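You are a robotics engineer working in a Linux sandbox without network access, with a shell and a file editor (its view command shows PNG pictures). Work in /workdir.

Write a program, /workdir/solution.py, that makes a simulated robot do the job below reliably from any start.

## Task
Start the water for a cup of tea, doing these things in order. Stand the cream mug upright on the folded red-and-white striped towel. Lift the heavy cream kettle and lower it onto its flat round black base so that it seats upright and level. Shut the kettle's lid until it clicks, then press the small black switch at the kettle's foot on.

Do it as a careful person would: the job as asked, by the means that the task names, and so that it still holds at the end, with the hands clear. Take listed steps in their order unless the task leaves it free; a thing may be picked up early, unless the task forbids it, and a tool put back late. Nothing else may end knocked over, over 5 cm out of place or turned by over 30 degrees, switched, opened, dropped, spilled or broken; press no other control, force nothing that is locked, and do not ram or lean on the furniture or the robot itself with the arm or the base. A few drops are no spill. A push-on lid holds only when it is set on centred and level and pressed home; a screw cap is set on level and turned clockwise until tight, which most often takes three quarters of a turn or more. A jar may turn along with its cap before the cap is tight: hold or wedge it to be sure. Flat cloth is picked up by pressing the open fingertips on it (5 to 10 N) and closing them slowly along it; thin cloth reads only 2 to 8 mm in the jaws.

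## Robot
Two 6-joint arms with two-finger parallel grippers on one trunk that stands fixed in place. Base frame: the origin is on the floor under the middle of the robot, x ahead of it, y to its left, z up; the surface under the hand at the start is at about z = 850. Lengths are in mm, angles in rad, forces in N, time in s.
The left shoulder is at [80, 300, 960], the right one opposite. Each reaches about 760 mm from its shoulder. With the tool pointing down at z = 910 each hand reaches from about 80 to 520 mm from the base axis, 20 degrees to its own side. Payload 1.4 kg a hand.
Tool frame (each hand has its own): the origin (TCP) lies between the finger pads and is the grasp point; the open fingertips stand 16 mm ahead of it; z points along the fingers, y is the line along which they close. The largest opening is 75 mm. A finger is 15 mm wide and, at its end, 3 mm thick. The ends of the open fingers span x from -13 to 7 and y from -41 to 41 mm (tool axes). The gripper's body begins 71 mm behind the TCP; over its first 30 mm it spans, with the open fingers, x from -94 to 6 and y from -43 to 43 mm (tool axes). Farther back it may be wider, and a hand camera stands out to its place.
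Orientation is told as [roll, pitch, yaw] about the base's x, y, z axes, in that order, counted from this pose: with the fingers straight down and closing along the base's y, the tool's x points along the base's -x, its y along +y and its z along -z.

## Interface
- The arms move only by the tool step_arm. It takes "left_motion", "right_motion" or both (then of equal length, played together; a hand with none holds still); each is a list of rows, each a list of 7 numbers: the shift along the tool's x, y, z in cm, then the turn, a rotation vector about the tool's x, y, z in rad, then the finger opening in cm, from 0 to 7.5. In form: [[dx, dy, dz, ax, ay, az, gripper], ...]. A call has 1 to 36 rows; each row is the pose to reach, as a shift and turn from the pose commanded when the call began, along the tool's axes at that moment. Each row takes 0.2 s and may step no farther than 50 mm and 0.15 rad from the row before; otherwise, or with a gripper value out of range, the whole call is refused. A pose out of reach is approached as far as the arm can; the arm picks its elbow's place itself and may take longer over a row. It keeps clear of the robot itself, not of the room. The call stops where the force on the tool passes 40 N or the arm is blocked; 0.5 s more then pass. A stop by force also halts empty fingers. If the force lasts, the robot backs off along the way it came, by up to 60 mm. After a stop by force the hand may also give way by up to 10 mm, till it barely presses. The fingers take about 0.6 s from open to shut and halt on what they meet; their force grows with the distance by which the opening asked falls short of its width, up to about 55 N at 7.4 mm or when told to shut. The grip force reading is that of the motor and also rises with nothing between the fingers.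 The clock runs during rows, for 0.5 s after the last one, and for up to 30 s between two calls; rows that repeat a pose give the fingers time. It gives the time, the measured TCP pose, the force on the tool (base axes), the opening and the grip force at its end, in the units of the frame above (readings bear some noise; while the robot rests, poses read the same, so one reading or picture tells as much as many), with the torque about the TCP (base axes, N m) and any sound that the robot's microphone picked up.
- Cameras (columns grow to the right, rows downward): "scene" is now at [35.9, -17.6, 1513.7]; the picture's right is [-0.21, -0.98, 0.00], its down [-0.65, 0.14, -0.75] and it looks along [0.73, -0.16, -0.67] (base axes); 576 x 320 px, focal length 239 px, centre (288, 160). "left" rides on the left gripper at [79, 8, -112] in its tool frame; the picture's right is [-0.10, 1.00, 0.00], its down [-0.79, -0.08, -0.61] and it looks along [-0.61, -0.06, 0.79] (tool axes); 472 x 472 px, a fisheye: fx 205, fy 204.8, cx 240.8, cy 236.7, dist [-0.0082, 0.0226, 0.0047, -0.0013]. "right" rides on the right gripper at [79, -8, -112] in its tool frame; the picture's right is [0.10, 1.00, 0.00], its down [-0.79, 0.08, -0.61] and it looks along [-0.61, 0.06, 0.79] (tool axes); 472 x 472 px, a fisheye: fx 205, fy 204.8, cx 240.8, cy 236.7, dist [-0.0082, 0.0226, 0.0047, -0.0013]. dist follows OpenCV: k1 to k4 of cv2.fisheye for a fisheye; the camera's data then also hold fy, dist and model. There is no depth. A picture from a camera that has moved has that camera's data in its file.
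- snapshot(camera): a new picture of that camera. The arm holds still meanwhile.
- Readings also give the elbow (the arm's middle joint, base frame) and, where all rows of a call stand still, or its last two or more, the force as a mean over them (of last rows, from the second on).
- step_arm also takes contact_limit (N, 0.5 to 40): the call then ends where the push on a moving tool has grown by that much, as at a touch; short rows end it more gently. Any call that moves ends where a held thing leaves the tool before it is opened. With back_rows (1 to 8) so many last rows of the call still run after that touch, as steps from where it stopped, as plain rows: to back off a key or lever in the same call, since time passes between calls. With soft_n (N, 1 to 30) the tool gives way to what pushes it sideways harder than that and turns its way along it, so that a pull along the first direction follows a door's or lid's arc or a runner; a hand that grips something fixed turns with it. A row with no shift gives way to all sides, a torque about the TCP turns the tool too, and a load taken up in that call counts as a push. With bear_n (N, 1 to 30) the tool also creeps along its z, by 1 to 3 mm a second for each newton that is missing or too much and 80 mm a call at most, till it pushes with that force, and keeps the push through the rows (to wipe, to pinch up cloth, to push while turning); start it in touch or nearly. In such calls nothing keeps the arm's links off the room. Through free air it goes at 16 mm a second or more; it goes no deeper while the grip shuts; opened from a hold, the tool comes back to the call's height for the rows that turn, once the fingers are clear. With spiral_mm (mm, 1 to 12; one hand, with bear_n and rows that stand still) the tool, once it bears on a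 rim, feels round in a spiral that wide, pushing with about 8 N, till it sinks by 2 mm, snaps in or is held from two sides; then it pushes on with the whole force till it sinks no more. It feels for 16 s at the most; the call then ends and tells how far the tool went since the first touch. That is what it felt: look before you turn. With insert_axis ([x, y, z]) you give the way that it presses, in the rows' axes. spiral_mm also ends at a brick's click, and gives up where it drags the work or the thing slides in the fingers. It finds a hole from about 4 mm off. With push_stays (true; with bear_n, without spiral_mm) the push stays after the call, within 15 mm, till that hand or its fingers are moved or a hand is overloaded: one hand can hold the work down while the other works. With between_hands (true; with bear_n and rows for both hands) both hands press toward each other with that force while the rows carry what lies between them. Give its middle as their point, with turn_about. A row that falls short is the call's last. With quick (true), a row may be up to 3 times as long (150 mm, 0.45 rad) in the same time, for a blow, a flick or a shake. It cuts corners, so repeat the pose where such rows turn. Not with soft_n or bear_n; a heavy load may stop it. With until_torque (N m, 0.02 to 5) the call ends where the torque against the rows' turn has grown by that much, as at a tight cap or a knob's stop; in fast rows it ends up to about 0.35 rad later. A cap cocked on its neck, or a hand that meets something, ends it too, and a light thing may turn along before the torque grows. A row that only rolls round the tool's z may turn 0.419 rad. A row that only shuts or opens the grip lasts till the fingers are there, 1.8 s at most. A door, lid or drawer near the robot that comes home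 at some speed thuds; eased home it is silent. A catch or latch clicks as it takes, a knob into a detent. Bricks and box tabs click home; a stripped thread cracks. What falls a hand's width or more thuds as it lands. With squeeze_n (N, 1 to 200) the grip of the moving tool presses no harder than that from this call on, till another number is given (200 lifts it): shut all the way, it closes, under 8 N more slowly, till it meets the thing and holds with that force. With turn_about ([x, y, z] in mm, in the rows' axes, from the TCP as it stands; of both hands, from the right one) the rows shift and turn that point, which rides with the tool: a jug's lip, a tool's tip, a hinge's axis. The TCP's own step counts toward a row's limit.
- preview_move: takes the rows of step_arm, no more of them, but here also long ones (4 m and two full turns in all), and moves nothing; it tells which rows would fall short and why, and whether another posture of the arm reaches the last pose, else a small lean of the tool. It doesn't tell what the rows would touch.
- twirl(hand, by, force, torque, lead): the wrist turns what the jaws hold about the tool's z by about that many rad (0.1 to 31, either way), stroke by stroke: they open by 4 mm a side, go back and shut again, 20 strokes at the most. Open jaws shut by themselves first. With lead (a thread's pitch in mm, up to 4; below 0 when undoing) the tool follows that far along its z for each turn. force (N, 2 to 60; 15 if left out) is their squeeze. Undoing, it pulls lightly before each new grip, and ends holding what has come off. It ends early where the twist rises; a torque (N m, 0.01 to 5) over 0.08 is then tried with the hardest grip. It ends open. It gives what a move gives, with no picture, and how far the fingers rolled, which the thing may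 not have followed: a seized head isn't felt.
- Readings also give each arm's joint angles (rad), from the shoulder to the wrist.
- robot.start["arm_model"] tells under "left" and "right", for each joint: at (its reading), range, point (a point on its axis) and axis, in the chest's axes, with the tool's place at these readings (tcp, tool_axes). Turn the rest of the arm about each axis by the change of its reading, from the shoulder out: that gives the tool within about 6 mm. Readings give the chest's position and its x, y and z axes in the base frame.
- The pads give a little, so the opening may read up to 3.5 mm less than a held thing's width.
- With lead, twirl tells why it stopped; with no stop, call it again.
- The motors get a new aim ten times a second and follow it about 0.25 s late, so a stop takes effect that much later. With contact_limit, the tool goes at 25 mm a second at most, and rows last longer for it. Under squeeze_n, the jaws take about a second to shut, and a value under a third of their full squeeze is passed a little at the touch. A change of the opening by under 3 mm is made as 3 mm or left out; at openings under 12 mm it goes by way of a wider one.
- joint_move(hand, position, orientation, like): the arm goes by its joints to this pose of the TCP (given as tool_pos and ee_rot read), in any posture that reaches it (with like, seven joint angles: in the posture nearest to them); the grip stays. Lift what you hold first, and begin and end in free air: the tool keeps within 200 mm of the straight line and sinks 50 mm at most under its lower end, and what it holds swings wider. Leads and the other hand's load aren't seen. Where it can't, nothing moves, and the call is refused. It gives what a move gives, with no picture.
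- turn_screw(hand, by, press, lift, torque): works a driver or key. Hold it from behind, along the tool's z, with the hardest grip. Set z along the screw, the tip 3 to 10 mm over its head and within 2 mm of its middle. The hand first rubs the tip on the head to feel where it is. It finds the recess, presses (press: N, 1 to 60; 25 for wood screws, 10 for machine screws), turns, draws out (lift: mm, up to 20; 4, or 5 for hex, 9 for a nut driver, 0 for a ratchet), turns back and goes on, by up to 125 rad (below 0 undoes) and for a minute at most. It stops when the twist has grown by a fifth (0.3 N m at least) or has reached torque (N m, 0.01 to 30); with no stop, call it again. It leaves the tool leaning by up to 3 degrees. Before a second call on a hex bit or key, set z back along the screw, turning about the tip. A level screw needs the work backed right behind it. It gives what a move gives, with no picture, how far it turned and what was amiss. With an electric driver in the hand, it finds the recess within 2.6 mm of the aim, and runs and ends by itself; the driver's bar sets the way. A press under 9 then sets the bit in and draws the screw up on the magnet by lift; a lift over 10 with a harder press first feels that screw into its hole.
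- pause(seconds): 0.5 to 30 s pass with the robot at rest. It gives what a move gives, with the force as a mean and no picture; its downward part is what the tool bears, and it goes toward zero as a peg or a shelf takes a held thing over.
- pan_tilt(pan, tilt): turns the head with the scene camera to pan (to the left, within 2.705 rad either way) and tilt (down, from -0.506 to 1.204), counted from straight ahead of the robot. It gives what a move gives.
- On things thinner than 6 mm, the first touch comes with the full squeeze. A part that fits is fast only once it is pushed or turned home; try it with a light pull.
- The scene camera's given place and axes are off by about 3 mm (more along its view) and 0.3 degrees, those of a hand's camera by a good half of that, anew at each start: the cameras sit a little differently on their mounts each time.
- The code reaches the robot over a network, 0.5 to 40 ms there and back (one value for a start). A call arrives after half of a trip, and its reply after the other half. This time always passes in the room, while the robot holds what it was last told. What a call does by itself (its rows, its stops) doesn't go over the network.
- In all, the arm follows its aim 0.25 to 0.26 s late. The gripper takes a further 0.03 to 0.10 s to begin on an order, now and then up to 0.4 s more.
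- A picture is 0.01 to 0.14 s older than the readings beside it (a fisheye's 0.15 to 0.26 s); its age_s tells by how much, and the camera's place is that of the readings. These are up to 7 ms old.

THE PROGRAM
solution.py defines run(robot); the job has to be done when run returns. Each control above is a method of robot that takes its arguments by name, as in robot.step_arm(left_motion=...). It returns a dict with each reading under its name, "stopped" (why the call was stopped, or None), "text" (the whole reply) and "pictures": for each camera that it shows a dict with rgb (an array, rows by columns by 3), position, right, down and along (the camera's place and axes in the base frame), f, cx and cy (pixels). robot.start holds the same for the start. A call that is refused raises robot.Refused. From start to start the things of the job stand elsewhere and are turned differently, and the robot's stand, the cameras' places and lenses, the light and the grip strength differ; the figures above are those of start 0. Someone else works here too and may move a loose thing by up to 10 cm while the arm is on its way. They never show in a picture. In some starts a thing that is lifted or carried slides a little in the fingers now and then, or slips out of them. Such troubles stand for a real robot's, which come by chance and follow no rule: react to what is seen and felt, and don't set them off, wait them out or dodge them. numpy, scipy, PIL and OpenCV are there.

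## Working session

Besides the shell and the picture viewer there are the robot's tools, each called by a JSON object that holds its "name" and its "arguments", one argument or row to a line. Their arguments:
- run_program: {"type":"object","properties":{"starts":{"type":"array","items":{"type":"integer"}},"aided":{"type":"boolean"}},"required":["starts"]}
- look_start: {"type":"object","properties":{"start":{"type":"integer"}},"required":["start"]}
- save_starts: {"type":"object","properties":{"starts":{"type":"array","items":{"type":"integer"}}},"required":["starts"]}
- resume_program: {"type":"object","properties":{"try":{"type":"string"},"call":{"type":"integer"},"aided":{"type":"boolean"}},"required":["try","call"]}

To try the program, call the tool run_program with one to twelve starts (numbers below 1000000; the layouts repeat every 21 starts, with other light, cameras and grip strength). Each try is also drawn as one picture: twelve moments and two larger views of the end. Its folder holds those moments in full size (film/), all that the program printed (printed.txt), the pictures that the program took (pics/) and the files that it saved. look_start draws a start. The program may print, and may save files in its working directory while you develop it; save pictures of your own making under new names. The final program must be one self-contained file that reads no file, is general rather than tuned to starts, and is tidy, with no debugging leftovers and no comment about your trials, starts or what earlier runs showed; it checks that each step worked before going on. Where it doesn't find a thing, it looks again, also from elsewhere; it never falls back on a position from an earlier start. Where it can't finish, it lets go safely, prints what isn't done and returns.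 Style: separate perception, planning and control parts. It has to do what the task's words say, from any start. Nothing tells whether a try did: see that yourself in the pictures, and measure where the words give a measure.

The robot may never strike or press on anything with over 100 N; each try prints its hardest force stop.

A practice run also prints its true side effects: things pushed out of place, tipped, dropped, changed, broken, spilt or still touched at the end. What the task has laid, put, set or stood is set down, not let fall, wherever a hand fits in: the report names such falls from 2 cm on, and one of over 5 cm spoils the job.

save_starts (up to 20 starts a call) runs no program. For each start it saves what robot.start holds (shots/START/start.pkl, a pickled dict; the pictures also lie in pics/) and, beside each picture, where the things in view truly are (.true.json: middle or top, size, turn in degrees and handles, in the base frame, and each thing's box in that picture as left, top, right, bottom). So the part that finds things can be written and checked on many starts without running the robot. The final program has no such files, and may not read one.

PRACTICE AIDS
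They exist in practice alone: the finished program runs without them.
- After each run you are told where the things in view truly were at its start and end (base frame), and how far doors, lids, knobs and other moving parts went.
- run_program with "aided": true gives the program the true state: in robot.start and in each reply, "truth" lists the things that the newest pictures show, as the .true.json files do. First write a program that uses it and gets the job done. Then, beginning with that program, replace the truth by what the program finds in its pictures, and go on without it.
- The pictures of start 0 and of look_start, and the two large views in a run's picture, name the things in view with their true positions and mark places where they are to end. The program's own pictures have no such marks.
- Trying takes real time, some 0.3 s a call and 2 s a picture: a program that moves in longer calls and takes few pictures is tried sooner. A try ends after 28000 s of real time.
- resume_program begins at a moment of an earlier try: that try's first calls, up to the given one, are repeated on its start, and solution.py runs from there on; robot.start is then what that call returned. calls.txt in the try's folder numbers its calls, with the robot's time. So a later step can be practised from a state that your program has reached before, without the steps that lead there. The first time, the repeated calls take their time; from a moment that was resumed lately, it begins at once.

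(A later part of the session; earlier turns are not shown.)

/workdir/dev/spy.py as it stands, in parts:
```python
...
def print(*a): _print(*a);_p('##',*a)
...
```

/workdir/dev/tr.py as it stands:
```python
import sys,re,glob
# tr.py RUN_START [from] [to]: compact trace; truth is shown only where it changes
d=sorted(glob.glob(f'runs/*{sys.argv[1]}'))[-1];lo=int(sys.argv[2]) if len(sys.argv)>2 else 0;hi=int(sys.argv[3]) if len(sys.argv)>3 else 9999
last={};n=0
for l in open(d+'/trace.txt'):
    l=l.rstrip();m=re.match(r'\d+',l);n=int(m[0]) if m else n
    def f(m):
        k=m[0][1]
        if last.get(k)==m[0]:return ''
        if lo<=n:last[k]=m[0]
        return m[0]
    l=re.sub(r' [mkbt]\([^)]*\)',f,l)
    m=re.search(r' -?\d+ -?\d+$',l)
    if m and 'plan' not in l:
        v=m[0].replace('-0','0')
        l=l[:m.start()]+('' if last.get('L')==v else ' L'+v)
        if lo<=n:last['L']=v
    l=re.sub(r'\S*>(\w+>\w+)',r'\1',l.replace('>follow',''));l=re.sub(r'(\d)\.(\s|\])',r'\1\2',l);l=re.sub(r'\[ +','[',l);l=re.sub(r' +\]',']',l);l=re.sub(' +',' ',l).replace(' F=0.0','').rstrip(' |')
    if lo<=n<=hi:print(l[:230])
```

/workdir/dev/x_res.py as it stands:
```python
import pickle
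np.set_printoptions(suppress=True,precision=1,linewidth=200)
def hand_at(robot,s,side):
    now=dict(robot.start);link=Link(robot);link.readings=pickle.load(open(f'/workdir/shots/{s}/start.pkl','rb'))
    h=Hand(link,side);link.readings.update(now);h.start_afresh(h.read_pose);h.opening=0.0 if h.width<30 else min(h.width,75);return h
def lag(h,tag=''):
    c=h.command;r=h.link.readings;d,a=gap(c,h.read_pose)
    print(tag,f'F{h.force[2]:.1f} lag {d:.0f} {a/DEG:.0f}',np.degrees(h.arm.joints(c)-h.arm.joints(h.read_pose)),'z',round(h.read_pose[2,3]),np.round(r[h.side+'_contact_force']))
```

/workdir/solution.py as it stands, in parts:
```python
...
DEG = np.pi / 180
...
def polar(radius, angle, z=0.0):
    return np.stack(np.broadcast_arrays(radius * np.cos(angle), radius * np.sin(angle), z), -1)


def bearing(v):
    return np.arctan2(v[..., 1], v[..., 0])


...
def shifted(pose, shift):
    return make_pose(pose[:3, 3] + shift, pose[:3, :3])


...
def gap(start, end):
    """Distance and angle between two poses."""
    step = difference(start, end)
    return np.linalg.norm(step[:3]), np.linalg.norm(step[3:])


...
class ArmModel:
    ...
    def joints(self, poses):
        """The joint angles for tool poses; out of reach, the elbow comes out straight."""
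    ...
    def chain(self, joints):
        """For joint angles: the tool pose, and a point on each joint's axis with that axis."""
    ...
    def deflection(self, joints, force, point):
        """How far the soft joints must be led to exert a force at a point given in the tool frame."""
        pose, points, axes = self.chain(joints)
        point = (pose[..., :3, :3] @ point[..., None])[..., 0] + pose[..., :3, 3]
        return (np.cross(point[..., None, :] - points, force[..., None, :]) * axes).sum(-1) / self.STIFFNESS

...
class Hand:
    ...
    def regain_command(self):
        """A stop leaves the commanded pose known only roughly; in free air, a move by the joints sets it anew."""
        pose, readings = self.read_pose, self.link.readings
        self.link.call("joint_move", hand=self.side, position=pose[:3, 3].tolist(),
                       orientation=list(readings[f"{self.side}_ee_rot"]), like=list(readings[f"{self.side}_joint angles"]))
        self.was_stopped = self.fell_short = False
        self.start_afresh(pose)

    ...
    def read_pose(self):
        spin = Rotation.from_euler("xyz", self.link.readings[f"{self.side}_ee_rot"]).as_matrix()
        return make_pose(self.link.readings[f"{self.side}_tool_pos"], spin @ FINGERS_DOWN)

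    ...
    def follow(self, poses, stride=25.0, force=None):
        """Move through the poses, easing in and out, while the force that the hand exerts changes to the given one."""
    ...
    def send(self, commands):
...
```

```bash
cd /workdir && python3 dev/tr.py 026_start9 136 146 | cut -c1-190; python3 dev/tr.py 026_start9 190 199 | cut -c1-190 | grep -v inhand;  python3 dev/tr.py 026_start9 236 300 | cut -c1-130 | grep -E "plan|carry|lift"
```

```text
136 228s r3 take_hold>settle p=[685 -1 934] off=[-1 1.6 1.4][-0 0.2 0.2] w=48.4 m(509,369,867 y-149 t0) k(657,116,850 y-82 t0) b(674,-132) t(512,369) L 82 0
137 230s r6 take_hold>set_opening p=[686 -4 935] off=[0.8 -1.5 1.9][-2.5 -0.7 0.6] w=21.6 k(657,118,850 y-81 t0)
138 inhand kettle(664,119,851 y-83 t0.4) slid [1.9 -7.5 -0.5][-0.4 -0.1 -1.6] k46/60
139 233s r13 seat_kettle>lift p=[687 -2 942] off=[0.6 2.4 7][0.6 -0.8 0.2] F=11.2 w=21.6 k(658,118,850 y-81 t0)
140 236s r11 seat_kettle>lift p=[689 -5 960] off=[1.6 -0.8 -2.3][0.4 -0 -0.3] F=14.0 w=21.8 k(659,116,860 y-81 t2)
141 237s r2 bring>settle p=[687 -3 961] off=[0.5 1.4 -1.6][0.4 -0.2 -0.2] F=13.8 w=21.8 k(660,116,861 y-82 t2)
142 inhand kettle(665,122,877 y-84 t0.8) slid [0.3 0.2 1][0.2 -0.4 0.1] k52/59
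144 track (True, True) kettle(661,119,864 y-82 t2.5) base(678,-131,850 y0 t0.0) b4/4 k118/127 m48/51 ; b32/38 k88/101 m61/68
145 239s r5 bring>settle p=[686 -9 928] off=[6.7 -2.3 -27.9][-2.1 2.9 0.5] F=13.8 w=21.6 stopped in row 5 (right hand): the force on the tool passed k(660,111,849 y-84 t1)
 lag 244.0 39 [0.7 -12.2 -0.6 -23.1 0.6 -9.8] q [27 53 62 -5 -11 1] F [-10.1, -6.0, -3.3] [0.04, -0.56, 0.06]
## Trouble before the kettle sits on its base: the right arm was stopped: stopped in row 5 (right hand): the force on the tool passed its limit at 40 N (the readings are from after the stop)
146 240s r2 abandon>let_go p=[682 -11 938] off=[0.5 -1.1 -1.4][0.3 0 -0.1] w=21.4
190 333s r4 take_hold>settle p=[712 -8 934] off=[-1.3 1.6 1.2][0 0.2 0.2] w=48.4 m(509,369,867 y-149 t0) k(667,107,850 y-74 t0) b(674,-132) t(512,369) L 82 0
191 335s r6 take_hold>set_opening p=[714 -11 935] off=[0.2 -1.9 2.4][-2.2 -0.4 0.6] w=22.1 k(668,107,850 y-73 t0)
193 339s r13 seat_kettle>lift p=[715 -10 944] off=[1.3 1 8.2][0.5 -1.1 0.3] F=11.2 w=22.1 k(666,107,850 y-72 t0)
194 341s r11 seat_kettle>lift p=[713 -11 963] off=[-0.6 0.8 0.6][0.7 0 -0.3] F=14.0 w=22.1 k(667,106,866 y-73 t1)
195 342s r2 bring>settle p=[713 -11 963] off=[-0.7 0.4 0.8][0.6 0.3 -0.2] F=13.7 w=22.1 k(666,106,868 y-73 t2)
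198 track (True, True) kettle(667,109,871 y-73 t2.0) base(679,-131,850 y0 t0.0) b9/9 k122/129 m48/51 ; b38/43 k79/92 m58/68
199 344s r11 seat_kettle>carry p=[712 -15 929] off=[5 44.5 -36.7][-1.5 1.8 3.4] F=13.7 w=22.1 stopped in row 5 (right hand): the force on the tool passed k(663,98,850 y-72 t1)
 lag 228.0 33 [-3.5 -16.4 6.7 -21.1 3 -8.8] q [24 58 52 -0 -4 3] F [-10.4, -5.6, -2.7] [0.04, -0.66, 0.11]
## Trouble before the kettle sits on its base: the right arm was stopped: stopped in row 5 (right hand): the force on the tool passed its limit at 40 N (the readings are from after the stop)
242 436s r13 seat_kettle>lift p=[686 -20 945] off=[0.8 2.6 8.6][0.5 -1 0.2] F=11.2 w=21.6
243 439s r11 seat_kettle>lift p=[687 -20 963] off=[0.8 1.7 -0.9][0.5 0.1 -0.2] F=14.0 w=21.6 k(641,91,862 y-73 t2)
248 444s r11 seat_kettle>carry p=[678 -79 931] off=[-6.7 -5.5 -40.3][-3.3 5.2 0.1] F=13.8 w=21.6 stopped in row 11 (right hand): t
 plan kettle right lift tilt 70 phi -88 goal [678 -131 867] -90
271 493s r13 seat_kettle>lift p=[701 -73 942] off=[1.2 0.9 7.1][0.1 -1 0.1] F=11.2 w=22.3 k(640,39,850 y-65 t0)
272 496s r11 seat_kettle>lift p=[699 -75 948] off=[-1.1 -0.4 -14][0.3 1.6 -0.4] F=14.0 w=22.3 k(639,38,850 y-65 t3)
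277 500s r12 seat_kettle>carry p=[697 -117 972] off=[0.1 0.7 0.5][0 0.2 0] F=14.1 w=22.3 k(646,-4,886 y-71 t0)
279 503s r10 seat_kettle>carry p=[690 -164 975] off=[-0.3 1.9 2.2][0.3 0.1 0.3] F=14.1 w=22.3 k(654,-47,889 y-79 t1)
281 506s r10 seat_kettle>carry p=[684 -213 976] off=[0.5 1.5 3.1][0.1 -0.2 0.2] F=14.1 w=22.3 k(659,-94,891 y-85 t1)
283 508s r9 seat_kettle>carry p=[683 -256 977] off=[0 2 3.6][0.2 -0.2 0.3] F=14.1 w=22.3 k(667,-135,892 y-89 t1)
```

```bash
cd /workdir && cat > dev/x_block.py <<'E'
def run(robot):
    h=hand_at(robot,9,'right');h.regain_command();p=h.pose;h.point=np.array((-10.,113,12))
    tr=lambda:str([t['foot_top_z'][0] for t in h.link.readings['truth'] if t['name']=='kettle'])
    u=polar(1.,bearing(p[:3,3]-h.arm.foot))
    try:
        h.follow([p],force=11*Z);p=shifted(p,27*Z);h.follow([p],2,force=13.8*Z);lag(h,tr())
        for d,s in((-4,1),(-4,1),(-4,1),(4,1),(4,1),(4,1),(-12,2),(12,2),(-12,5),(12,5),(-12,12),(12,12),(-30,6)):
            p=shifted(p,d*u);h.follow([p],s);lag(h,f'{d} {s} el{h.arm.joints(h.read_pose)[2]/DEG:.0f} '+tr())
    except Trouble as t: print(str(t)[26:90])
E
cat src/[0-5]*.py dev/x_res.py dev/x_block.py > solution.py
```

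```text
(no output)
```

{"name": "resume_program", "arguments": {
  "try": "026_start9",
  "call": 137,
  "aided": true
}}

```text
start 9: the program ran to its end; ended at 239 s after 4 calls; force stops 0; side effects: kettle is still touched; picture: runs/030_start9/film.png
truly, at the start (base frame, mm): mug middle [492.0, -174.0, 897.0], turned 164.0 degrees; folded tea towel middle [512.0, 369.0, 858.0], turned 133.0 degrees; kettle middle [649.0, 88.0, 948.0], turned -94.0 degrees; kettle base top [674.0, -132.0, 867.0], turned 0.0 degrees; kettle lid middle [648.0, 66.0, 1106.0], turned to 81.9 degrees (shut 0.0, open 82.0); kettle switch middle [551.0, 71.0, 872.0], turned to -0.0 degrees (shut 0.0, open 14.0); tasting counter fifth bay top drawer middle [540.0, 181.0, 706.0], slid to -0.0 (shut 0.0, open 336.0); wooden spoon middle [474.0, -548.0, 858.0], turned -90.0 degrees; tasting bowl middle [474.0, 598.0, 878.0], turned 0.0 degrees; kettle base middle [674.0, -132.0, 861.0], turned -90.0 degrees; rice cooker heat dial middle [757.0, 272.0, 902.0], turned to 210.0 degrees (shut 210.0, open 0.0); tasting counter fifth bay middle drawer middle [533.0, 181.0, 501.0], slid to 0.0 (shut 0.0, open 336.0); tasting counter sixth door middle [405.0, -412.0, 461.0], turned to 0.0 degrees (shut 0.0, open 92.0); tasting bowl middle [474.0, 738.0, 878.0], turned 0.0 degrees
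truly, at the end (base frame, mm): mug middle [493.0, 359.0, 914.0], turned -149.0 degrees; folded tea towel middle [512.0, 369.0, 858.0], turned 133.0 degrees; kettle middle [660.0, 87.0, 951.0], turned -82.0 degrees; kettle base top [674.0, -132.0, 867.0], turned 0.0 degrees; kettle lid middle [668.0, 69.0, 1109.0], turned to 81.8 degrees (shut 0.0, open 82.0); kettle switch middle [566.0, 49.0, 878.0], turned to 0.0 degrees (shut 0.0, open 14.0); kettle base middle [674.0, -132.0, 861.0], turned -90.0 degrees; blender speed dial middle [881.0, -2.0, 935.0], turned to 0.0 degrees (shut 0.0, open 120.0); saucepan lid middle [874.0, -199.0, 965.0], turned -90.0 degrees; tasting bowl middle [474.0, 598.0, 878.0], turned 0.0 degrees; rice cooker heat dial middle [757.0, 272.0, 902.0], turned to 210.0 degrees (shut 210.0, open 0.0); blender middle [974.0, -2.0, 925.0], turned -90.0 degrees; saucepan middle [874.0, -282.0, 899.0], turned -90.0 degrees; blender jug middle [974.0, -27.0, 1103.0], turned -90.0 degrees; tasting counter fifth bay top drawer middle [540.0, 181.0, 706.0], slid to -0.0 (shut 0.0, open 336.0); rice cooker middle [887.0, 272.0, 945.0], turned -90.0 degrees
truly, parts that move: kettle lid turns from 0 (shut) to 82 (open) degrees: 81.9 at the start, 81.8 to 82 on the way, 81.8 at the end; kettle switch turns from 0 (shut) to 14 (open) degrees: -0 at the start, -0 to -0 on the way, 0 at the end; tasting counter fifth bay top drawer slides from 0 (shut) to 336 (open) mm: -0 at the start, -0 to -0 on the way, -0 at the end; rice cooker heat dial turns from 210 (shut) to 0 (open) degrees: 210 at the start, 210 to 210 on the way, 210 at the end; tasting counter fifth bay middle drawer slides from 0 (shut) to 336 (open) mm: 0 at the start, 0 to 0 on the way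, 0 at the end; tasting counter sixth door turns from 0 (shut) to 92 (open) degrees: 0 at the start, 0 to 0 on the way, 0 at the end; blender speed dial turns from 0 (shut) to 120 (open) degrees: 0 at the start, 0 to 0 on the way, 0 at the end
[852.0] F13.8 lag 222 34 [ -0.1  -8.4  -5.6 -17.9   2.1  -7.5] z 958 [ -1.  -0. -18.]
 stopped in row 6 (right hand): the arm was blocked; the command
```

```bash
cd /workdir && cat > dev/x_block.py <<'E'
def run(robot):
    h=hand_at(robot,9,'right');h.regain_command();p=h.pose
    tr=lambda:str([t['foot_top_z'][0] for t in h.link.readings['truth'] if t['name']=='kettle'])
    q=h.arm.joints(p)
    cmd=lambda f:h.arm.chain(q+h.arm.deflection(q,f*Z,np.zeros(3)))[0]
    fs=np.r_[np.linspace(0,-24,9)[1:],[-24]*14,np.linspace(-24,0,9)[1:]];print([round(gap(cmd(f),p)[0]) for f in fs[:9]])
    try:h.send([cmd(f) for f in fs])
    except Trouble as t: print(str(t)[26:90])
    h.regain_command();h.point=np.array((-10.,113,12))
    u=polar(1.,bearing(p[:3,3]-h.arm.foot));send=h.send
    def relaxed(cs):
        j=h.arm.joints(cs[-1]);s=np.sign(h.arm.deflection(j,Z,h.point))
        send(cs+[h.arm.chain(j-.13*h.arm.deflection(j,h.force,h.point))[0]])
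    h.send=relaxed
    try:
        h.follow([p],force=11*Z);p=shifted(p,32*Z);h.follow([p],4,force=14.3*Z);lag(h,tr())
        for d,s in((-4,1),(-4,1),(-4,1),(4,1),(4,1),(4,1),(-12,2),(12,2),(-12,5),(12,5),(-12,12),(12,12),(-30,6)):
            p=shifted(p,d*u);h.follow([p],s);lag(h,f'{d} {s} el{h.arm.joints(h.read_pose)[2]/DEG:.0f} '+tr())
    except Trouble as t: print(str(t)[26:90])
E
cat src/[0-5]*.py dev/x_res.py dev/x_block.py > solution.py
```

```text
(no output)
```

{"name": "resume_program", "arguments": {
  "try": "026_start9",
  "call": 137,
  "aided": true
}}

```text
start 9: the program ran to its end; ended at 246 s after 6 calls; force stops 0; side effects: kettle is still touched; picture: runs/031_start9/film.png
truly, at the start (base frame, mm): mug middle [492.0, -174.0, 897.0], turned 164.0 degrees; folded tea towel middle [512.0, 369.0, 858.0], turned 133.0 degrees; kettle middle [649.0, 88.0, 948.0], turned -94.0 degrees; kettle base top [674.0, -132.0, 867.0], turned 0.0 degrees; kettle lid middle [648.0, 66.0, 1106.0], turned to 81.9 degrees (shut 0.0, open 82.0); kettle switch middle [551.0, 71.0, 872.0], turned to -0.0 degrees (shut 0.0, open 14.0); tasting counter fifth bay top drawer middle [540.0, 181.0, 706.0], slid to -0.0 (shut 0.0, open 336.0); wooden spoon middle [474.0, -548.0, 858.0], turned -90.0 degrees; tasting bowl middle [474.0, 598.0, 878.0], turned 0.0 degrees; kettle base middle [674.0, -132.0, 861.0], turned -90.0 degrees; rice cooker heat dial middle [757.0, 272.0, 902.0], turned to 210.0 degrees (shut 210.0, open 0.0); tasting counter fifth bay middle drawer middle [533.0, 181.0, 501.0], slid to 0.0 (shut 0.0, open 336.0); tasting counter sixth door middle [405.0, -412.0, 461.0], turned to 0.0 degrees (shut 0.0, open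 92.0); tasting bowl middle [474.0, 738.0, 878.0], turned 0.0 degrees
truly, at the end (base frame, mm): mug middle [493.0, 359.0, 914.0], turned -149.0 degrees; folded tea towel middle [512.0, 369.0, 858.0], turned 133.0 degrees; kettle middle [659.0, 86.0, 951.0], turned -82.0 degrees; kettle base top [674.0, -132.0, 867.0], turned 0.0 degrees; kettle lid middle [669.0, 68.0, 1110.0], turned to 81.8 degrees (shut 0.0, open 82.0); kettle switch middle [565.0, 47.0, 880.0], turned to 0.0 degrees (shut 0.0, open 14.0); kettle base middle [674.0, -132.0, 861.0], turned -90.0 degrees; blender speed dial middle [881.0, -2.0, 935.0], turned to 0.0 degrees (shut 0.0, open 120.0); saucepan lid middle [874.0, -199.0, 965.0], turned -90.0 degrees; tasting bowl middle [474.0, 598.0, 878.0], turned 0.0 degrees; rice cooker heat dial middle [757.0, 272.0, 902.0], turned to 210.0 degrees (shut 210.0, open 0.0); blender middle [974.0, -2.0, 925.0], turned -90.0 degrees; saucepan middle [874.0, -282.0, 899.0], turned -90.0 degrees; blender jug middle [974.0, -27.0, 1103.0], turned -90.0 degrees; tasting counter fifth bay top drawer middle [540.0, 181.0, 706.0], slid to -0.0 (shut 0.0, open 336.0); rice cooker middle [887.0, 272.0, 945.0], turned -90.0 degrees
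truly, parts that move: kettle lid turns from 0 (shut) to 82 (open) degrees: 81.9 at the start, 81.8 to 81.9 on the way, 81.8 at the end; kettle switch turns from 0 (shut) to 14 (open) degrees: -0 at the start, -0 to -0 on the way, 0 at the end; tasting counter fifth bay top drawer slides from 0 (shut) to 336 (open) mm: -0 at the start, -0 to -0 on the way, -0 at the end; rice cooker heat dial turns from 210 (shut) to 0 (open) degrees: 210 at the start, 210 to 210 on the way, 210 at the end; tasting counter fifth bay middle drawer slides from 0 (shut) to 336 (open) mm: 0 at the start, 0 to 0 on the way, 0 at the end; tasting counter sixth door turns from 0 (shut) to 92 (open) degrees: 0 at the start, 0 to 0 on the way, 0 at the end; blender speed dial turns from 0 (shut) to 120 (open) degrees: 0 at the start, 0 to 0 on the way, 0 at the end
[40, 79, 117, 154, 191, 227, 261, 295, 295]
[850.0] F14.3 lag 204 31 [ -0.1  -7.7  -4.9 -17.1   2.3  -7.3] z 960 [ 12.   6. -14.]
 stopped in row 7 (right hand): the arm was blocked; the command
```

```bash
cd /workdir && cat > dev/x_block.py <<'E'
def run(robot):
    h=hand_at(robot,9,'right');h.regain_command();p=h.pose
    tr=lambda:str([(t['foot_top_z'][0],t['tilt']) for t in h.link.readings['truth'] if t['name']=='kettle'])
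    h.point=np.array((-10.,113,12))
    u=polar(1.,bearing(p[:3,3]-h.arm.foot));send=h.send
    def relaxed(cs):
        j=h.arm.joints(cs[-1]);c=h.arm.chain(j-.13*h.arm.deflection(j,h.force,h.point))[0];r=h.read_pose
        print('   rows',[round(gap(x,r)[0]) for x in [h.command]+cs+[c]][-8:],np.degrees(h.arm.joints(c)))
        try:send(cs+[c])
        except Trouble: print(gap(c,h.read_pose)[0],h.read_pose[:3,3]-r[:3,3],[l for l in h.link.readings['text'].split('\n') if not l.startswith(('left','right','chest','head','time','truth'))]);raise
    h.send=relaxed
    try:
        h.follow([p],force=11*Z);p=shifted(p,32*Z);h.follow([p],4,force=14.3*Z);lag(h,tr())
        for d,s in((-4,1),(-4,1),(-4,1),(4,1),(4,1),(4,1),(-12,2),(12,2),(-12,5),(12,5),(-12,12),(12,12),(-30,6)):
            p=shifted(p,d*u);h.follow([p],s);lag(h,f'{d} {s} el{h.arm.joints(h.read_pose)[2]/DEG:.0f} '+tr())
    except Trouble as t: pass
E
cat src/[0-5]*.py dev/x_res.py dev/x_block.py > solution.py
```

```text
(no output)
```

{"name": "resume_program", "arguments": {
  "try": "026_start9",
  "call": 137,
  "aided": true
}}

```text
start 9: the program ran to its end; ended at 239 s after 4 calls; force stops 0; side effects: kettle is still touched; picture: runs/032_start9/film.png
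truly, at the start (base frame, mm): mug middle [492.0, -174.0, 897.0], turned 164.0 degrees; folded tea towel middle [512.0, 369.0, 858.0], turned 133.0 degrees; kettle middle [649.0, 88.0, 948.0], turned -94.0 degrees; kettle base top [674.0, -132.0, 867.0], turned 0.0 degrees; kettle lid middle [648.0, 66.0, 1106.0], turned to 81.9 degrees (shut 0.0, open 82.0); kettle switch middle [551.0, 71.0, 872.0], turned to -0.0 degrees (shut 0.0, open 14.0); tasting counter fifth bay top drawer middle [540.0, 181.0, 706.0], slid to -0.0 (shut 0.0, open 336.0); wooden spoon middle [474.0, -548.0, 858.0], turned -90.0 degrees; tasting bowl middle [474.0, 598.0, 878.0], turned 0.0 degrees; kettle base middle [674.0, -132.0, 861.0], turned -90.0 degrees; rice cooker heat dial middle [757.0, 272.0, 902.0], turned to 210.0 degrees (shut 210.0, open 0.0); tasting counter fifth bay middle drawer middle [533.0, 181.0, 501.0], slid to 0.0 (shut 0.0, open 336.0); tasting counter sixth door middle [405.0, -412.0, 461.0], turned to 0.0 degrees (shut 0.0, open 92.0); tasting bowl middle [474.0, 738.0, 878.0], turned 0.0 degrees
truly, at the end (base frame, mm): mug middle [493.0, 359.0, 914.0], turned -149.0 degrees; folded tea towel middle [512.0, 369.0, 858.0], turned 133.0 degrees; kettle middle [660.0, 86.0, 951.0], turned -82.0 degrees; kettle base top [674.0, -132.0, 867.0], turned 0.0 degrees; kettle lid middle [668.0, 68.0, 1110.0], turned to 81.9 degrees (shut 0.0, open 82.0); kettle switch middle [565.0, 47.0, 879.0], turned to 0.0 degrees (shut 0.0, open 14.0); kettle base middle [674.0, -132.0, 861.0], turned -90.0 degrees; blender speed dial middle [881.0, -2.0, 935.0], turned to 0.0 degrees (shut 0.0, open 120.0); saucepan lid middle [874.0, -199.0, 965.0], turned -90.0 degrees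; tasting bowl middle [474.0, 598.0, 878.0], turned 0.0 degrees; rice cooker heat dial middle [757.0, 272.0, 902.0], turned to 210.0 degrees (shut 210.0, open 0.0); blender middle [974.0, -2.0, 925.0], turned -90.0 degrees; saucepan middle [874.0, -282.0, 899.0], turned -90.0 degrees; blender jug middle [974.0, -27.0, 1103.0], turned -90.0 degrees; tasting counter fifth bay top drawer middle [540.0, 181.0, 706.0], slid to -0.0 (shut 0.0, open 336.0); rice cooker middle [887.0, 272.0, 945.0], turned -90.0 degrees
truly, parts that move: kettle lid turns from 0 (shut) to 82 (open) degrees: 81.9 at the start, 81.7 to 81.9 on the way, 81.9 at the end; kettle switch turns from 0 (shut) to 14 (open) degrees: -0 at the start, -0 to -0 on the way, 0 at the end; tasting counter fifth bay top drawer slides from 0 (shut) to 336 (open) mm: -0 at the start, -0 to -0 on the way, -0 at the end; rice cooker heat dial turns from 210 (shut) to 0 (open) degrees: 210 at the start, 210 to 210 on the way, 210 at the end; tasting counter fifth bay middle drawer slides from 0 (shut) to 336 (open) mm: 0 at the start, 0 to 0 on the way, 0 at the end; tasting counter sixth door turns from 0 (shut) to 92 (open) degrees: 0 at the start, 0 to 0 on the way, 0 at the end; blender speed dial turns from 0 (shut) to 120 (open) degrees: 0 at the start, 0 to 0 on the way, 0 at the end
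   rows [89, 108, 125, 139, 151, 158, 160, 138] [ 26.7  49.6  58.4 -19.7  -4.8  -3.6]
   rows [193, 206, 218, 229, 238, 244, 246, 217] [ 26.7  45.8  52.2 -17.   -4.3  -5.3]
[(848.0, 3)] F14.3 lag 208 31 [ -0.2  -8.   -5.6 -16.1   2.4  -6.8] z 956 [ -9.  -5. -18.]
   rows [208, 242, 229, 229, 229, 228, 228, 200] [ 26.5  44.7  55.9 -19.2  -4.3  -5.3]
210.17659225288574 [ -1.3  -2.  -10.1] ['stops so far: 1', 'stopped in row 7 (right hand): the arm was blocked; the commanded pose is now the measured one']
```

```bash
cd /workdir && wc -l src/* && cat mk.sh && cat src/00_head.py src/40_arm.py src/45_plans.py
```

```text
   22 src/00_head.py
  105 src/10_geometry.py
  279 src/20_shapes.py
  207 src/30_picture.py
  146 src/35_finding.py
   87 src/40_arm.py
  255 src/45_plans.py
  165 src/50_control.py
  103 src/55_view.py
  373 src/60_job.py
 1742 total
#!/bin/sh
cd /workdir; if [ "$1" = final ]; then cat src/*.py > solution.py; else cat src/*.py dev/spy.py > solution.py; fi; python3 -m py_compile solution.py
"""Start the water for tea: mug on the towel, kettle on its base, lid shut, switch on.

Parts: geometry, shapes, perception, planning, control, and the job itself.
Lengths are in mm, angles in rad, poses are 4 x 4 matrices in the robot's base frame.
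"""
from typing import NamedTuple

import cv2
import numpy as np
from scipy.ndimage import map_coordinates
from scipy.spatial.transform import Rotation

COUNTER_Z = 850.0
DEG = np.pi / 180
X, Y, Z = np.eye(3)
FINGERS_DOWN = np.diag([-1.0, 1.0, -1.0])


class Trouble(Exception):
    """A step did not work out; the message says what was seen or felt."""


# ======================================================================== planning

class ArmModel:
    """Closed-form kinematics of one arm: base turn, three pitch joints, wrist yaw and wrist roll."""
    STIFFNESS = 1e3 * np.array([80.0, 80.0, 80.0, 10.0, 10.0, 10.0])  # N mm per rad
    BLOCKED_AT = 250.0, 0.7  # a command that leads the tool by this distance or angle stops the arm
    LINK_RADIUS = 42.0

    def __init__(self, start, side):
        model = start["arm_model"][side]
        points = np.array(model["point"]) + start["chest position"]
        axes, at = np.array(model["axis"]), np.array(model["at"])
        tool = make_pose(np.add(model["tcp"], start["chest position"]), np.array(model["tool_axes"]).T)
        foot, shoulder, _, elbow, wrist, on_yaw_axis, on_roll_axis = points
        hub = on_roll_axis + axes[6] * ((on_yaw_axis - on_roll_axis) @ axes[6])
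        self.foot = np.r_[foot[:2], shoulder[2]]
        self.offset, self.upper, self.fore, self.link = (
            np.linalg.norm(b - a) for a, b in ((self.foot, shoulder), (shoulder, elbow), (elbow, wrist), (wrist, hub)))
        self.hub = to_local(tool, hub) * (1, 0, 1)
        self.straight = at[3] - np.arccos(unit(elbow - shoulder) @ unit(wrist - elbow))
        self.ranges = np.array(model["range"])[[0, 1, 3, 4, 5, 6]]
        self.ranges[4] -= np.pi / 2
        self.ranges[2, 0] = self.straight + 14 * DEG

    def joints(self, poses):
        """The joint angles for tool poses; out of reach, the elbow comes out straight."""
        poses = np.asarray(poses)
        hub = poses[..., :3, :3] @ self.hub + poses[..., :3, 3]
        ahead = unit((hub - self.foot) * (1, 1, 0))
        across = np.cross(Z, ahead)
        sideways = np.clip((poses[..., :3, 2] * across).sum(-1), -1, 1)
        link = unit(poses[..., :3, 2] - sideways[..., None] * across)
        span = hub - self.link * link - self.foot - self.offset * ahead
        bend = np.arccos(np.clip(((span ** 2).sum(-1) - self.upper ** 2 - self.fore ** 2)
                                 / (2 * self.upper * self.fore), -1, 1))
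        lift = (np.arctan2((span * ahead).sum(-1), span[..., 2])
                - np.arctan2(self.fore * np.sin(bend), self.upper + self.fore * np.cos(bend)))
        pitch = wrap(np.arctan2((link * ahead).sum(-1), link[..., 2]) - lift - bend - self.straight)
        yaw_axis = np.cross(across, link)
        roll = np.arctan2((poses[..., :3, 1] * yaw_axis).sum(-1), (poses[..., :3, 0] * yaw_axis).sum(-1))
        return np.stack([bearing(ahead), lift, bend + self.straight, pitch, np.arcsin(sideways), roll], -1)

    def chain(self, joints):
        """For joint angles: the tool pose, and a point on each joint's axis with that axis."""
        base, lift, bend, pitch, yaw, roll = np.moveaxis(np.asarray(joints), -1, 0)
        ahead, across = polar(1.0, base), polar(1.0, base + np.pi / 2)
        upper, fore, link = (polar(np.sin(a), base, np.cos(a))
                             for a in (lift, lift + bend - self.straight, lift + bend + pitch))
        shoulder = self.foot + self.offset * ahead
        elbow = shoulder + self.upper * upper
        wrist = elbow + self.fore * fore
        hub = wrist + self.link * link
        yaw_axis = np.cross(across, link)
        fingers = np.cos(yaw)[..., None] * link + np.sin(yaw)[..., None] * across
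        closing = np.cos(roll)[..., None] * np.cross(fingers, yaw_axis) + np.sin(roll)[..., None] * yaw_axis
        pose = np.zeros(np.shape(base) + (4, 4))
        pose[..., :3, :3] = np.stack([np.cross(closing, fingers), closing, fingers], -1)
        pose[..., :3, 3] = hub - pose[..., :3, :3] @ self.hub
        pose[..., 3, 3] = 1
        points = np.stack([self.foot + 0 * ahead, shoulder, elbow, wrist, hub, hub], -2)
        return pose, points, np.stack([Z + 0 * ahead, across, across, across, -yaw_axis, -fingers], -2)

    def spare_travel(self, joints):
        """How far the joint that is nearest to a limit can still go."""
        return np.minimum(joints - self.ranges[:, 0], self.ranges[:, 1] - joints).min(-1)

    def deflection(self, joints, force, point):
        """How far the soft joints must be led to exert a force at a point given in the tool frame."""
        pose, points, axes = self.chain(joints)
        point = (pose[..., :3, :3] @ point[..., None])[..., 0] + pose[..., :3, 3]
        return (np.cross(point[..., None, :] - points, force[..., None, :]) * axes).sum(-1) / self.STIFFNESS

    def effort(self, joints, deflection):
        """How much of the lead at which the arm counts as blocked this deflection takes up."""
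        pose, led = self.chain(joints)[0], self.chain(joints + deflection)[0]
        distance = np.linalg.norm(led[..., :3, 3] - pose[..., :3, 3], axis=-1)
        angle = np.arccos(np.clip(((pose[..., :3, :3] * led[..., :3, :3]).sum((-1, -2)) - 1) / 2, -1, 1))
        return np.maximum(distance / self.BLOCKED_AT[0], angle / self.BLOCKED_AT[1])

    def link_balls(self, joints):
        """Balls (centre, radius) that fill the arm from the shoulder to the wrist."""
        points = self.chain(joints)[1]
        centres = np.concatenate([np.linspace(points[..., k, :], points[..., k + 1, :], count, axis=-2)
                                  for k, count in ((1, 7), (2, 7), (3, 3))], -2)
        return np.concatenate([centres, np.full(centres.shape[:-1] + (1,), self.LINK_RADIUS)], -1)


STOPOVER_COST = 3.0


class Planner:
    """Chooses grips, carries, routes and presses for one arm. An obstacle is a distance function."""
    SIDESTEPS = sorted(((a, b) for a in range(-200, 201, 40) for b in range(-200, 201, 40) if a * b >= 0),
                       key=lambda steps: np.hypot(*steps))

    def __init__(self, arm):
        self.arm = arm

    def heading_to(self, point):
        return bearing(point - self.arm.foot)

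    def strain(self, poses, force=np.zeros(3), point=np.zeros(3)):
        """For each pose: about 1 in an easy posture, more near a limit of the arm, infinite beyond it."""
        joints = self.arm.joints(poses)
        deflection = self.arm.deflection(joints, force, point)
        spare = np.minimum(self.arm.spare_travel(joints), self.arm.spare_travel(joints + deflection))
        effort = self.arm.effort(joints, deflection) if force.any() else 0.0
        costs = (20 * DEG / np.maximum(spare, DEG)) ** 2 + (joints[..., 4] / 0.6) ** 2 + (effort / 0.76) ** 10
        return np.where((spare > 3 * DEG) & (effort < 0.92), costs, np.inf)

    @staticmethod
    def room_of(poses, balls, obstacles):
        """For each pose: the least distance from balls in its frame to the obstacles."""
        centres = balls[:, :3] @ np.swapaxes(poses[..., :3, :3], -1, -2) + poses[..., None, :3, 3]
        return (np.min([distance(centres) for distance in obstacles], axis=0) - balls[:, 3]).min(-1)

    def room(self, poses, opening, obstacles, finger_obstacles=None):
        """For each pose: the least room round the arm; that round the fingers, which need less, counts twice."""
        poses = np.asarray(poses)
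        links = self.arm.link_balls(self.arm.joints(poses))
        finger_obstacles = obstacles if finger_obstacles is None else finger_obstacles
        return np.minimum.reduce([
            self.room_of(poses, Gripper.body_balls(), [*obstacles, over_counter]),
            2 * self.room_of(poses, Gripper.finger_balls(opening), [*finger_obstacles, over_counter]),
            np.min([distance(links[..., :3]) for distance in [*obstacles, over_counter]], axis=0).min(-1)
            - self.arm.LINK_RADIUS])

    def cost(self, paths, opening, obstacles, finger_obstacles=None):
        """For each path of a few poses: how awkward and tight its worst pose is; infinite if it can't be done."""
        costs = self.strain(paths).max(-1)
        within = np.isfinite(costs)
        if within.any():
            room = self.room(paths[within], opening, obstacles, finger_obstacles).min(-1)
            costs[within] += np.where(room > 6, (25 / np.maximum(room, 1)) ** 2, np.inf)
        return costs

    def route(self, start, end, opening, obstacles):
        """Poses of a clear way for the empty hand, joint by joint and over the things if need be; or None."""
        need = np.minimum(30, self.room([start, end], opening, obstacles) - 4)
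        best, best_shortfall = None, 12
        for first, last, back in ((0, 0, 0), (0, 70, 0), (70, 0, 0), (70, 70, 0), (0, 0, 90), (70, 70, 90),
                                  (150, 150, 0), (150, 150, 120), (250, 250, 120)):
            vias = [shifted(pose, up * Z - polar(back, self.heading_to(pose[:3, 3])))
                    for pose, up in ((start, first), (end, last))]
            corners = self.arm.joints([start, *vias, end])
            joints = np.concatenate([np.linspace(a, b, 2 + int(np.abs(b - a).max() / (3 * DEG)))[1:]
                                     for a, b in zip(corners, corners[1:])])
            poses = self.arm.chain(joints)[0]
            if self.arm.spare_travel(corners[1:]).min() < 0 and (first or last or back):
                continue
            shortfall = np.max(np.linspace(*need, len(poses)) - self.room(poses, opening, obstacles))
            if shortfall <= 0:
                return poses
            if shortfall < best_shortfall:
                best, best_shortfall = poses, shortfall
        return best

    def grip_costs(self, thing, grips, poses, obstacles):
        """Two tables over the thing's poses and the grips: the cost of holding it there, and of lifting it there."""
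        paths = np.array(poses)[:, None, None] @ np.array([grip.stations for grip in grips])
        holding = self.cost(paths, grips[0].opening, obstacles) + [grip.cost for grip in grips]
        loaded = self.strain(make_pose(20 * Z) @ paths[:, :, -1], thing.shape.WEIGHT * Z,
                             np.array([to_local(grip.stations[-1], thing.shape.MASS_CENTRE) for grip in grips]))
        return holding, holding + loaded + [grip.lift_cost for grip in grips]

    def carry(self, thing, goal, hold, others, lifted):
        """The held thing's poses on a way round the others, or low over the flat ones if need be; or None."""
        for passable in ([SUPPORTS[thing.name]], SUPPORTS.values()) if lifted else [()]:
            flat = [t for t in others if t.name in passable]
            poses = self.way_round(thing, goal, hold, [t.distance for t in others if t not in flat], flat)
            if poses is not None:
                return poses
        return None

    def way_round(self, thing, goal, hold, obstacles, flat):
        """Bend the straight way aside until it is clear. With no flat things to pass over, the thing is slid."""
        share, load = np.linspace(0, 1, 25), bool(flat) * thing.shape.WEIGHT * Z
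        way, swing = goal[:3, 3] - thing.position, wrap(yaw_of(goal) - yaw_of(thing.pose))
        skin = np.c_[thing.shape.skin(), np.zeros(len(thing.shape.skin()))]
        best, best_room = None, 8
        for first, second in self.SIDESTEPS if flat else [(0, 0)]:
            aside = np.polyval(np.polyfit([0, 1 / 3, 2 / 3, 1], [0, first, second, 0], 3), share)
            spots = thing.position + share[:, None] * way + aside[:, None] * unit(np.cross(Z, way))
            spots[:, 2] = carrying_height(thing, spots, flat) if flat else COUNTER_Z
            poses = np.array([upright(*spot, yaw_of(thing.pose) + swing * s) for spot, s in zip(spots, share)])
            tools = poses @ inverse(hold)
            strain = self.strain(tools, load, to_world(hold, thing.shape.MASS_CENTRE))
            if strain.max() > max(strain[0], strain[-1]) + 6:
                continue
            room = np.minimum(self.room(tools, 20.0, obstacles), self.room_of(poses, skin, obstacles))
            eased = np.where(room >= min(room[0], room[-1]) - 2, room + 22 * np.abs(2 * share - 1) ** 4, room).min()
            if eased >= 28:
                return poses
            if eased > best_room:
                best, best_room = poses, eased
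        return best

    def lid_push(self, kettle, obstacles):
        """The shut fingers' way behind the open lid and along its arc: (cost, poses), or None."""
        angles = np.r_[Kettle.LID_OPEN, np.linspace(Kettle.LID_OPEN, 0, 8)]
        levers, offsets = np.r_[50, np.linspace(50, 74, 8)], np.r_[40, np.full(7, 6), 0]
        ways = [[to_world(kettle.pose @ Kettle(angle).lid_frame(), (-lever, side, offset))
                 for angle, lever, offset in zip(angles, levers, offsets)] for side in (30, -30)]
        paths, costs = [], []
        for heading in self.heading_to(kettle.position) + np.arange(-45, 46, 15) * DEG:
            for tilt in (50, 60, 68, 76, 82):
                for roll in (0, 60, -60):
                    hand = aimed((0, 0, 0), heading, tilt * DEG, roll * DEG) @ make_pose(-Gripper.TIP)
                    for spots in ways:
                        path = [shifted(hand, spot) for spot in spots]
                        paths.append([shifted(path[0], -polar(90.0, heading)), *path, shifted(path[-1], 35 * Z)])
                        costs.append(((tilt - 62) / 16) ** 2 + (roll / 45) ** 2)
        paths, shut = np.array(paths), Thing("kettle", Kettle(lid=0.0), kettle.pose)
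        costs = costs + self.cost(paths[:, :2], 0.0, [*obstacles, kettle.distance])
        costs += self.cost(paths[:, [3, 6, 9, 10]], 0.0, [*obstacles, shut.distance], [*obstacles, shut.part("knob")])
        return (costs.min(), paths[costs.argmin()]) if np.isfinite(costs.min()) else None

    def switch_press(self, kettle, obstacles):
        """The shut fingers' way down onto the switch, ending where it is on: (cost, poses), or None."""
        off, on = (to_world(kettle.pose @ Kettle(switch=a).switch_frame(), (40, 0, 1)) for a in (0, Kettle.SWITCH_TRAVEL))
        paths, costs = [], []
        for heading in self.heading_to(off) + np.arange(-45, 46, 15) * DEG:
            for tilt in (35, 43, 50, 56, 62, 68):
                for roll in (0, 35, -35, 60, -60):
                    pose = aimed(off, heading, tilt * DEG, roll * DEG) @ make_pose(-Gripper.TIP)
                    paths.append([shifted(pose, 110 * Z - polar(60.0, heading)), shifted(pose, 35 * Z),
                                  shifted(pose, 12 * Z), shifted(pose, on - off)])
                    costs.append(((tilt - 45) / 15) ** 2 + (roll / 40) ** 2)
        paths = np.array(paths)
        costs = costs + self.cost(paths, 0.0, [*obstacles, kettle.distance], [kettle.part("body"), kettle.part("handle")])
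        return (costs.min(), paths[costs.argmin()]) if np.isfinite(costs.min()) else None

    def rest_pose(self):
        """Beside the work, out of the head's view of it."""
        heading = np.sign(self.arm.foot[1]) * 45 * DEG
        return aimed(self.arm.foot * (1, 1, 0) + polar(300.0, heading, COUNTER_Z + 220), heading, 35 * DEG)

    def watch_pose(self, spots):
        """From its own side of these spots, the hand's camera looks across at them."""
        side = np.sign(self.arm.foot[1])
        y = side * np.clip(max(side * spot[1] for spot in spots) + 330, 150, 520)
        position = np.array([360.0, y, COUNTER_Z + 230])
        ahead = self.heading_to(position)
        return aimed(position, ahead + np.clip(wrap(bearing(np.mean(spots, 0) - position) - ahead), -0.9, 0.9), 60 * DEG)


class Grip(NamedTuple):
    """A way to hold a thing."""
    stations: np.ndarray  # tool poses in the thing's frame: far off, near, and holding
    opening: float
    widths: tuple  # the range in which the fingers stop on the thing
    cost: float
    lift_cost: float


class Move(NamedTuple):
    """One hand takes a thing to a pose: lifted, or else slid along the counter."""
    side: str
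    grip: Grip
    goal: np.ndarray
    lifted: bool


def mug_grips():
    """Pinches of the rim away from the handle, one finger inside the mug, with the way in from above."""
    for at_rim in np.arange(60, 301, 15) * DEG:
        for heading in (at_rim + np.pi / 2, at_rim - np.pi / 2):
            for tilt, depth in ((25, 15), (35, 15), (45, 14), (52, 12), (58, 9)):
                spot = polar(35.0, at_rim, Mug.HEIGHT - depth) + polar(0.3 * (tilt - 30), heading)
                pose = aimed(spot, heading, tilt * DEG)
                stations = [shifted(pose, up * Z - polar(back, heading)) for up, back in ((120, 80), (50, 18), (0, 0))]
                yield Grip(np.array(stations), 36.0, (3, 20), ((tilt - 38) / 12) ** 2, 0.0)


def kettle_grips():
    """Grips of the handle's upright bar, as deep as its top arm allows. Only those from aside bear the kettle level."""
    for askew in (0, 15, -15, 30, -30, 45, -45, 60, -60, 70, -70, 78, -78, 88, -88, 100, -100):
        heading = np.pi + askew * DEG
        for tilt, height in ((70, 107), (76, 113), (82, 120)):
            spot = (124.6, 0, height) - polar(0.75 * max(abs(askew) - 74, 0), heading)
            pose = aimed(spot, heading, tilt * DEG) @ make_pose((16, 0, 26))
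            stations = [shifted(pose, up * Z - polar(back, heading)) for up, back in ((45, 170), (0, 80), (0, 0))]
            lift_cost = ((abs(askew) - 88) / 14) ** 2 if abs(askew) >= 70 else np.inf
            yield Grip(np.array(stations), 48.0, (14, 28), ((tilt - 76) / 12) ** 2, lift_cost)


def plan_move(planners, thing, goals, goal_costs, stopovers, others):
    """The easiest move to a goal, or to a stopover from which another grip gets there more easily; or None."""
    light = thing.shape.WEIGHT < 5
    grips, obstacles = list(mug_grips() if thing.name == "mug" else kettle_grips()), [t.distance for t in others]

    def tables(poses):
        return np.stack([planner.grip_costs(thing, grips, poses, obstacles) for planner in planners.values()], 2)

    holding, lifting = tables([thing.pose])
    ending = tables(goals)[1] + np.array(goal_costs)[:, None, None]
    costs = lifting + ending
    if costs.min() > ending.min() + STOPOVER_COST + 1 and len(stopovers):
        holding_there, lifting_there = tables(stopovers)
        first = lifting + lifting_there if light else holding + holding_there
        way = np.array([distance / 200 + angle / 2 for distance, angle in (gap(thing.pose, pose) for pose in stopovers)])
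        onward = (lifting_there + ending.min(0)).min(axis=(1, 2)) + way + STOPOVER_COST
        costs = np.concatenate([costs, first / 3 + onward[:, None, None]])
    for index in np.argsort(costs, axis=None)[:min(15, np.isfinite(costs).sum())]:
        target, side, grip = np.unravel_index(index, costs.shape)
        move = Move(list(planners)[side], grips[grip], [*goals, *stopovers][target], light or target < len(goals))
        if planners[move.side].carry(thing, move.goal, inverse(move.grip.stations[-1]), others, move.lifted) is not None:
            return move
    return None


def stopovers_for(thing, others, is_bare):
    """Poses near the thing at which it could stand on the bare counter."""
    poses = []
    for shift in np.stack(np.meshgrid([-100, -50, 0], np.arange(-200, 201, 50), 0), -1).reshape(-1, 3):
        spot = np.r_[(thing.position + shift)[:2], COUNTER_Z]
        if is_bare(spot, thing.shape.RADIUS + 20):
            poses += [upright(*spot, yaw_of(thing.pose) + turned * DEG) for turned in range(-100, 101, 25)]
    return [pose for pose in poses if min(t.distance(to_world(pose, thing.shape.skin())).min() for t in others) > 30]


def over_counter(points):
    return points[..., 2] - COUNTER_Z


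def clearance_from(thing, spots, other):
    """How far the thing's foot at these spots is from the other thing, seen from above."""
    return np.linalg.norm((spots - other.position)[..., :2], axis=-1) - other.shape.RADIUS - thing.shape.RADIUS


def carrying_height(thing, spots, flat):
    """Just above whatever lies under these spots, so that a thing that slips has little way to fall."""
    return COUNTER_Z + np.max([np.interp(clearance_from(thing, spots, t), (10, 50), (t.shape.HEIGHT + 15, 19))
                               for t in flat], axis=0)


def legs_of(poses, length):
    """The poses in runs of about this length; a turn counts as the way of a point 120 mm out."""
    total = sum(max(distance, 120 * angle) for distance, angle in map(gap, poses, poses[1:]))
    return np.array_split(poses[1:], int(np.clip(np.ceil(total / length), 1, len(poses) - 1)))
```

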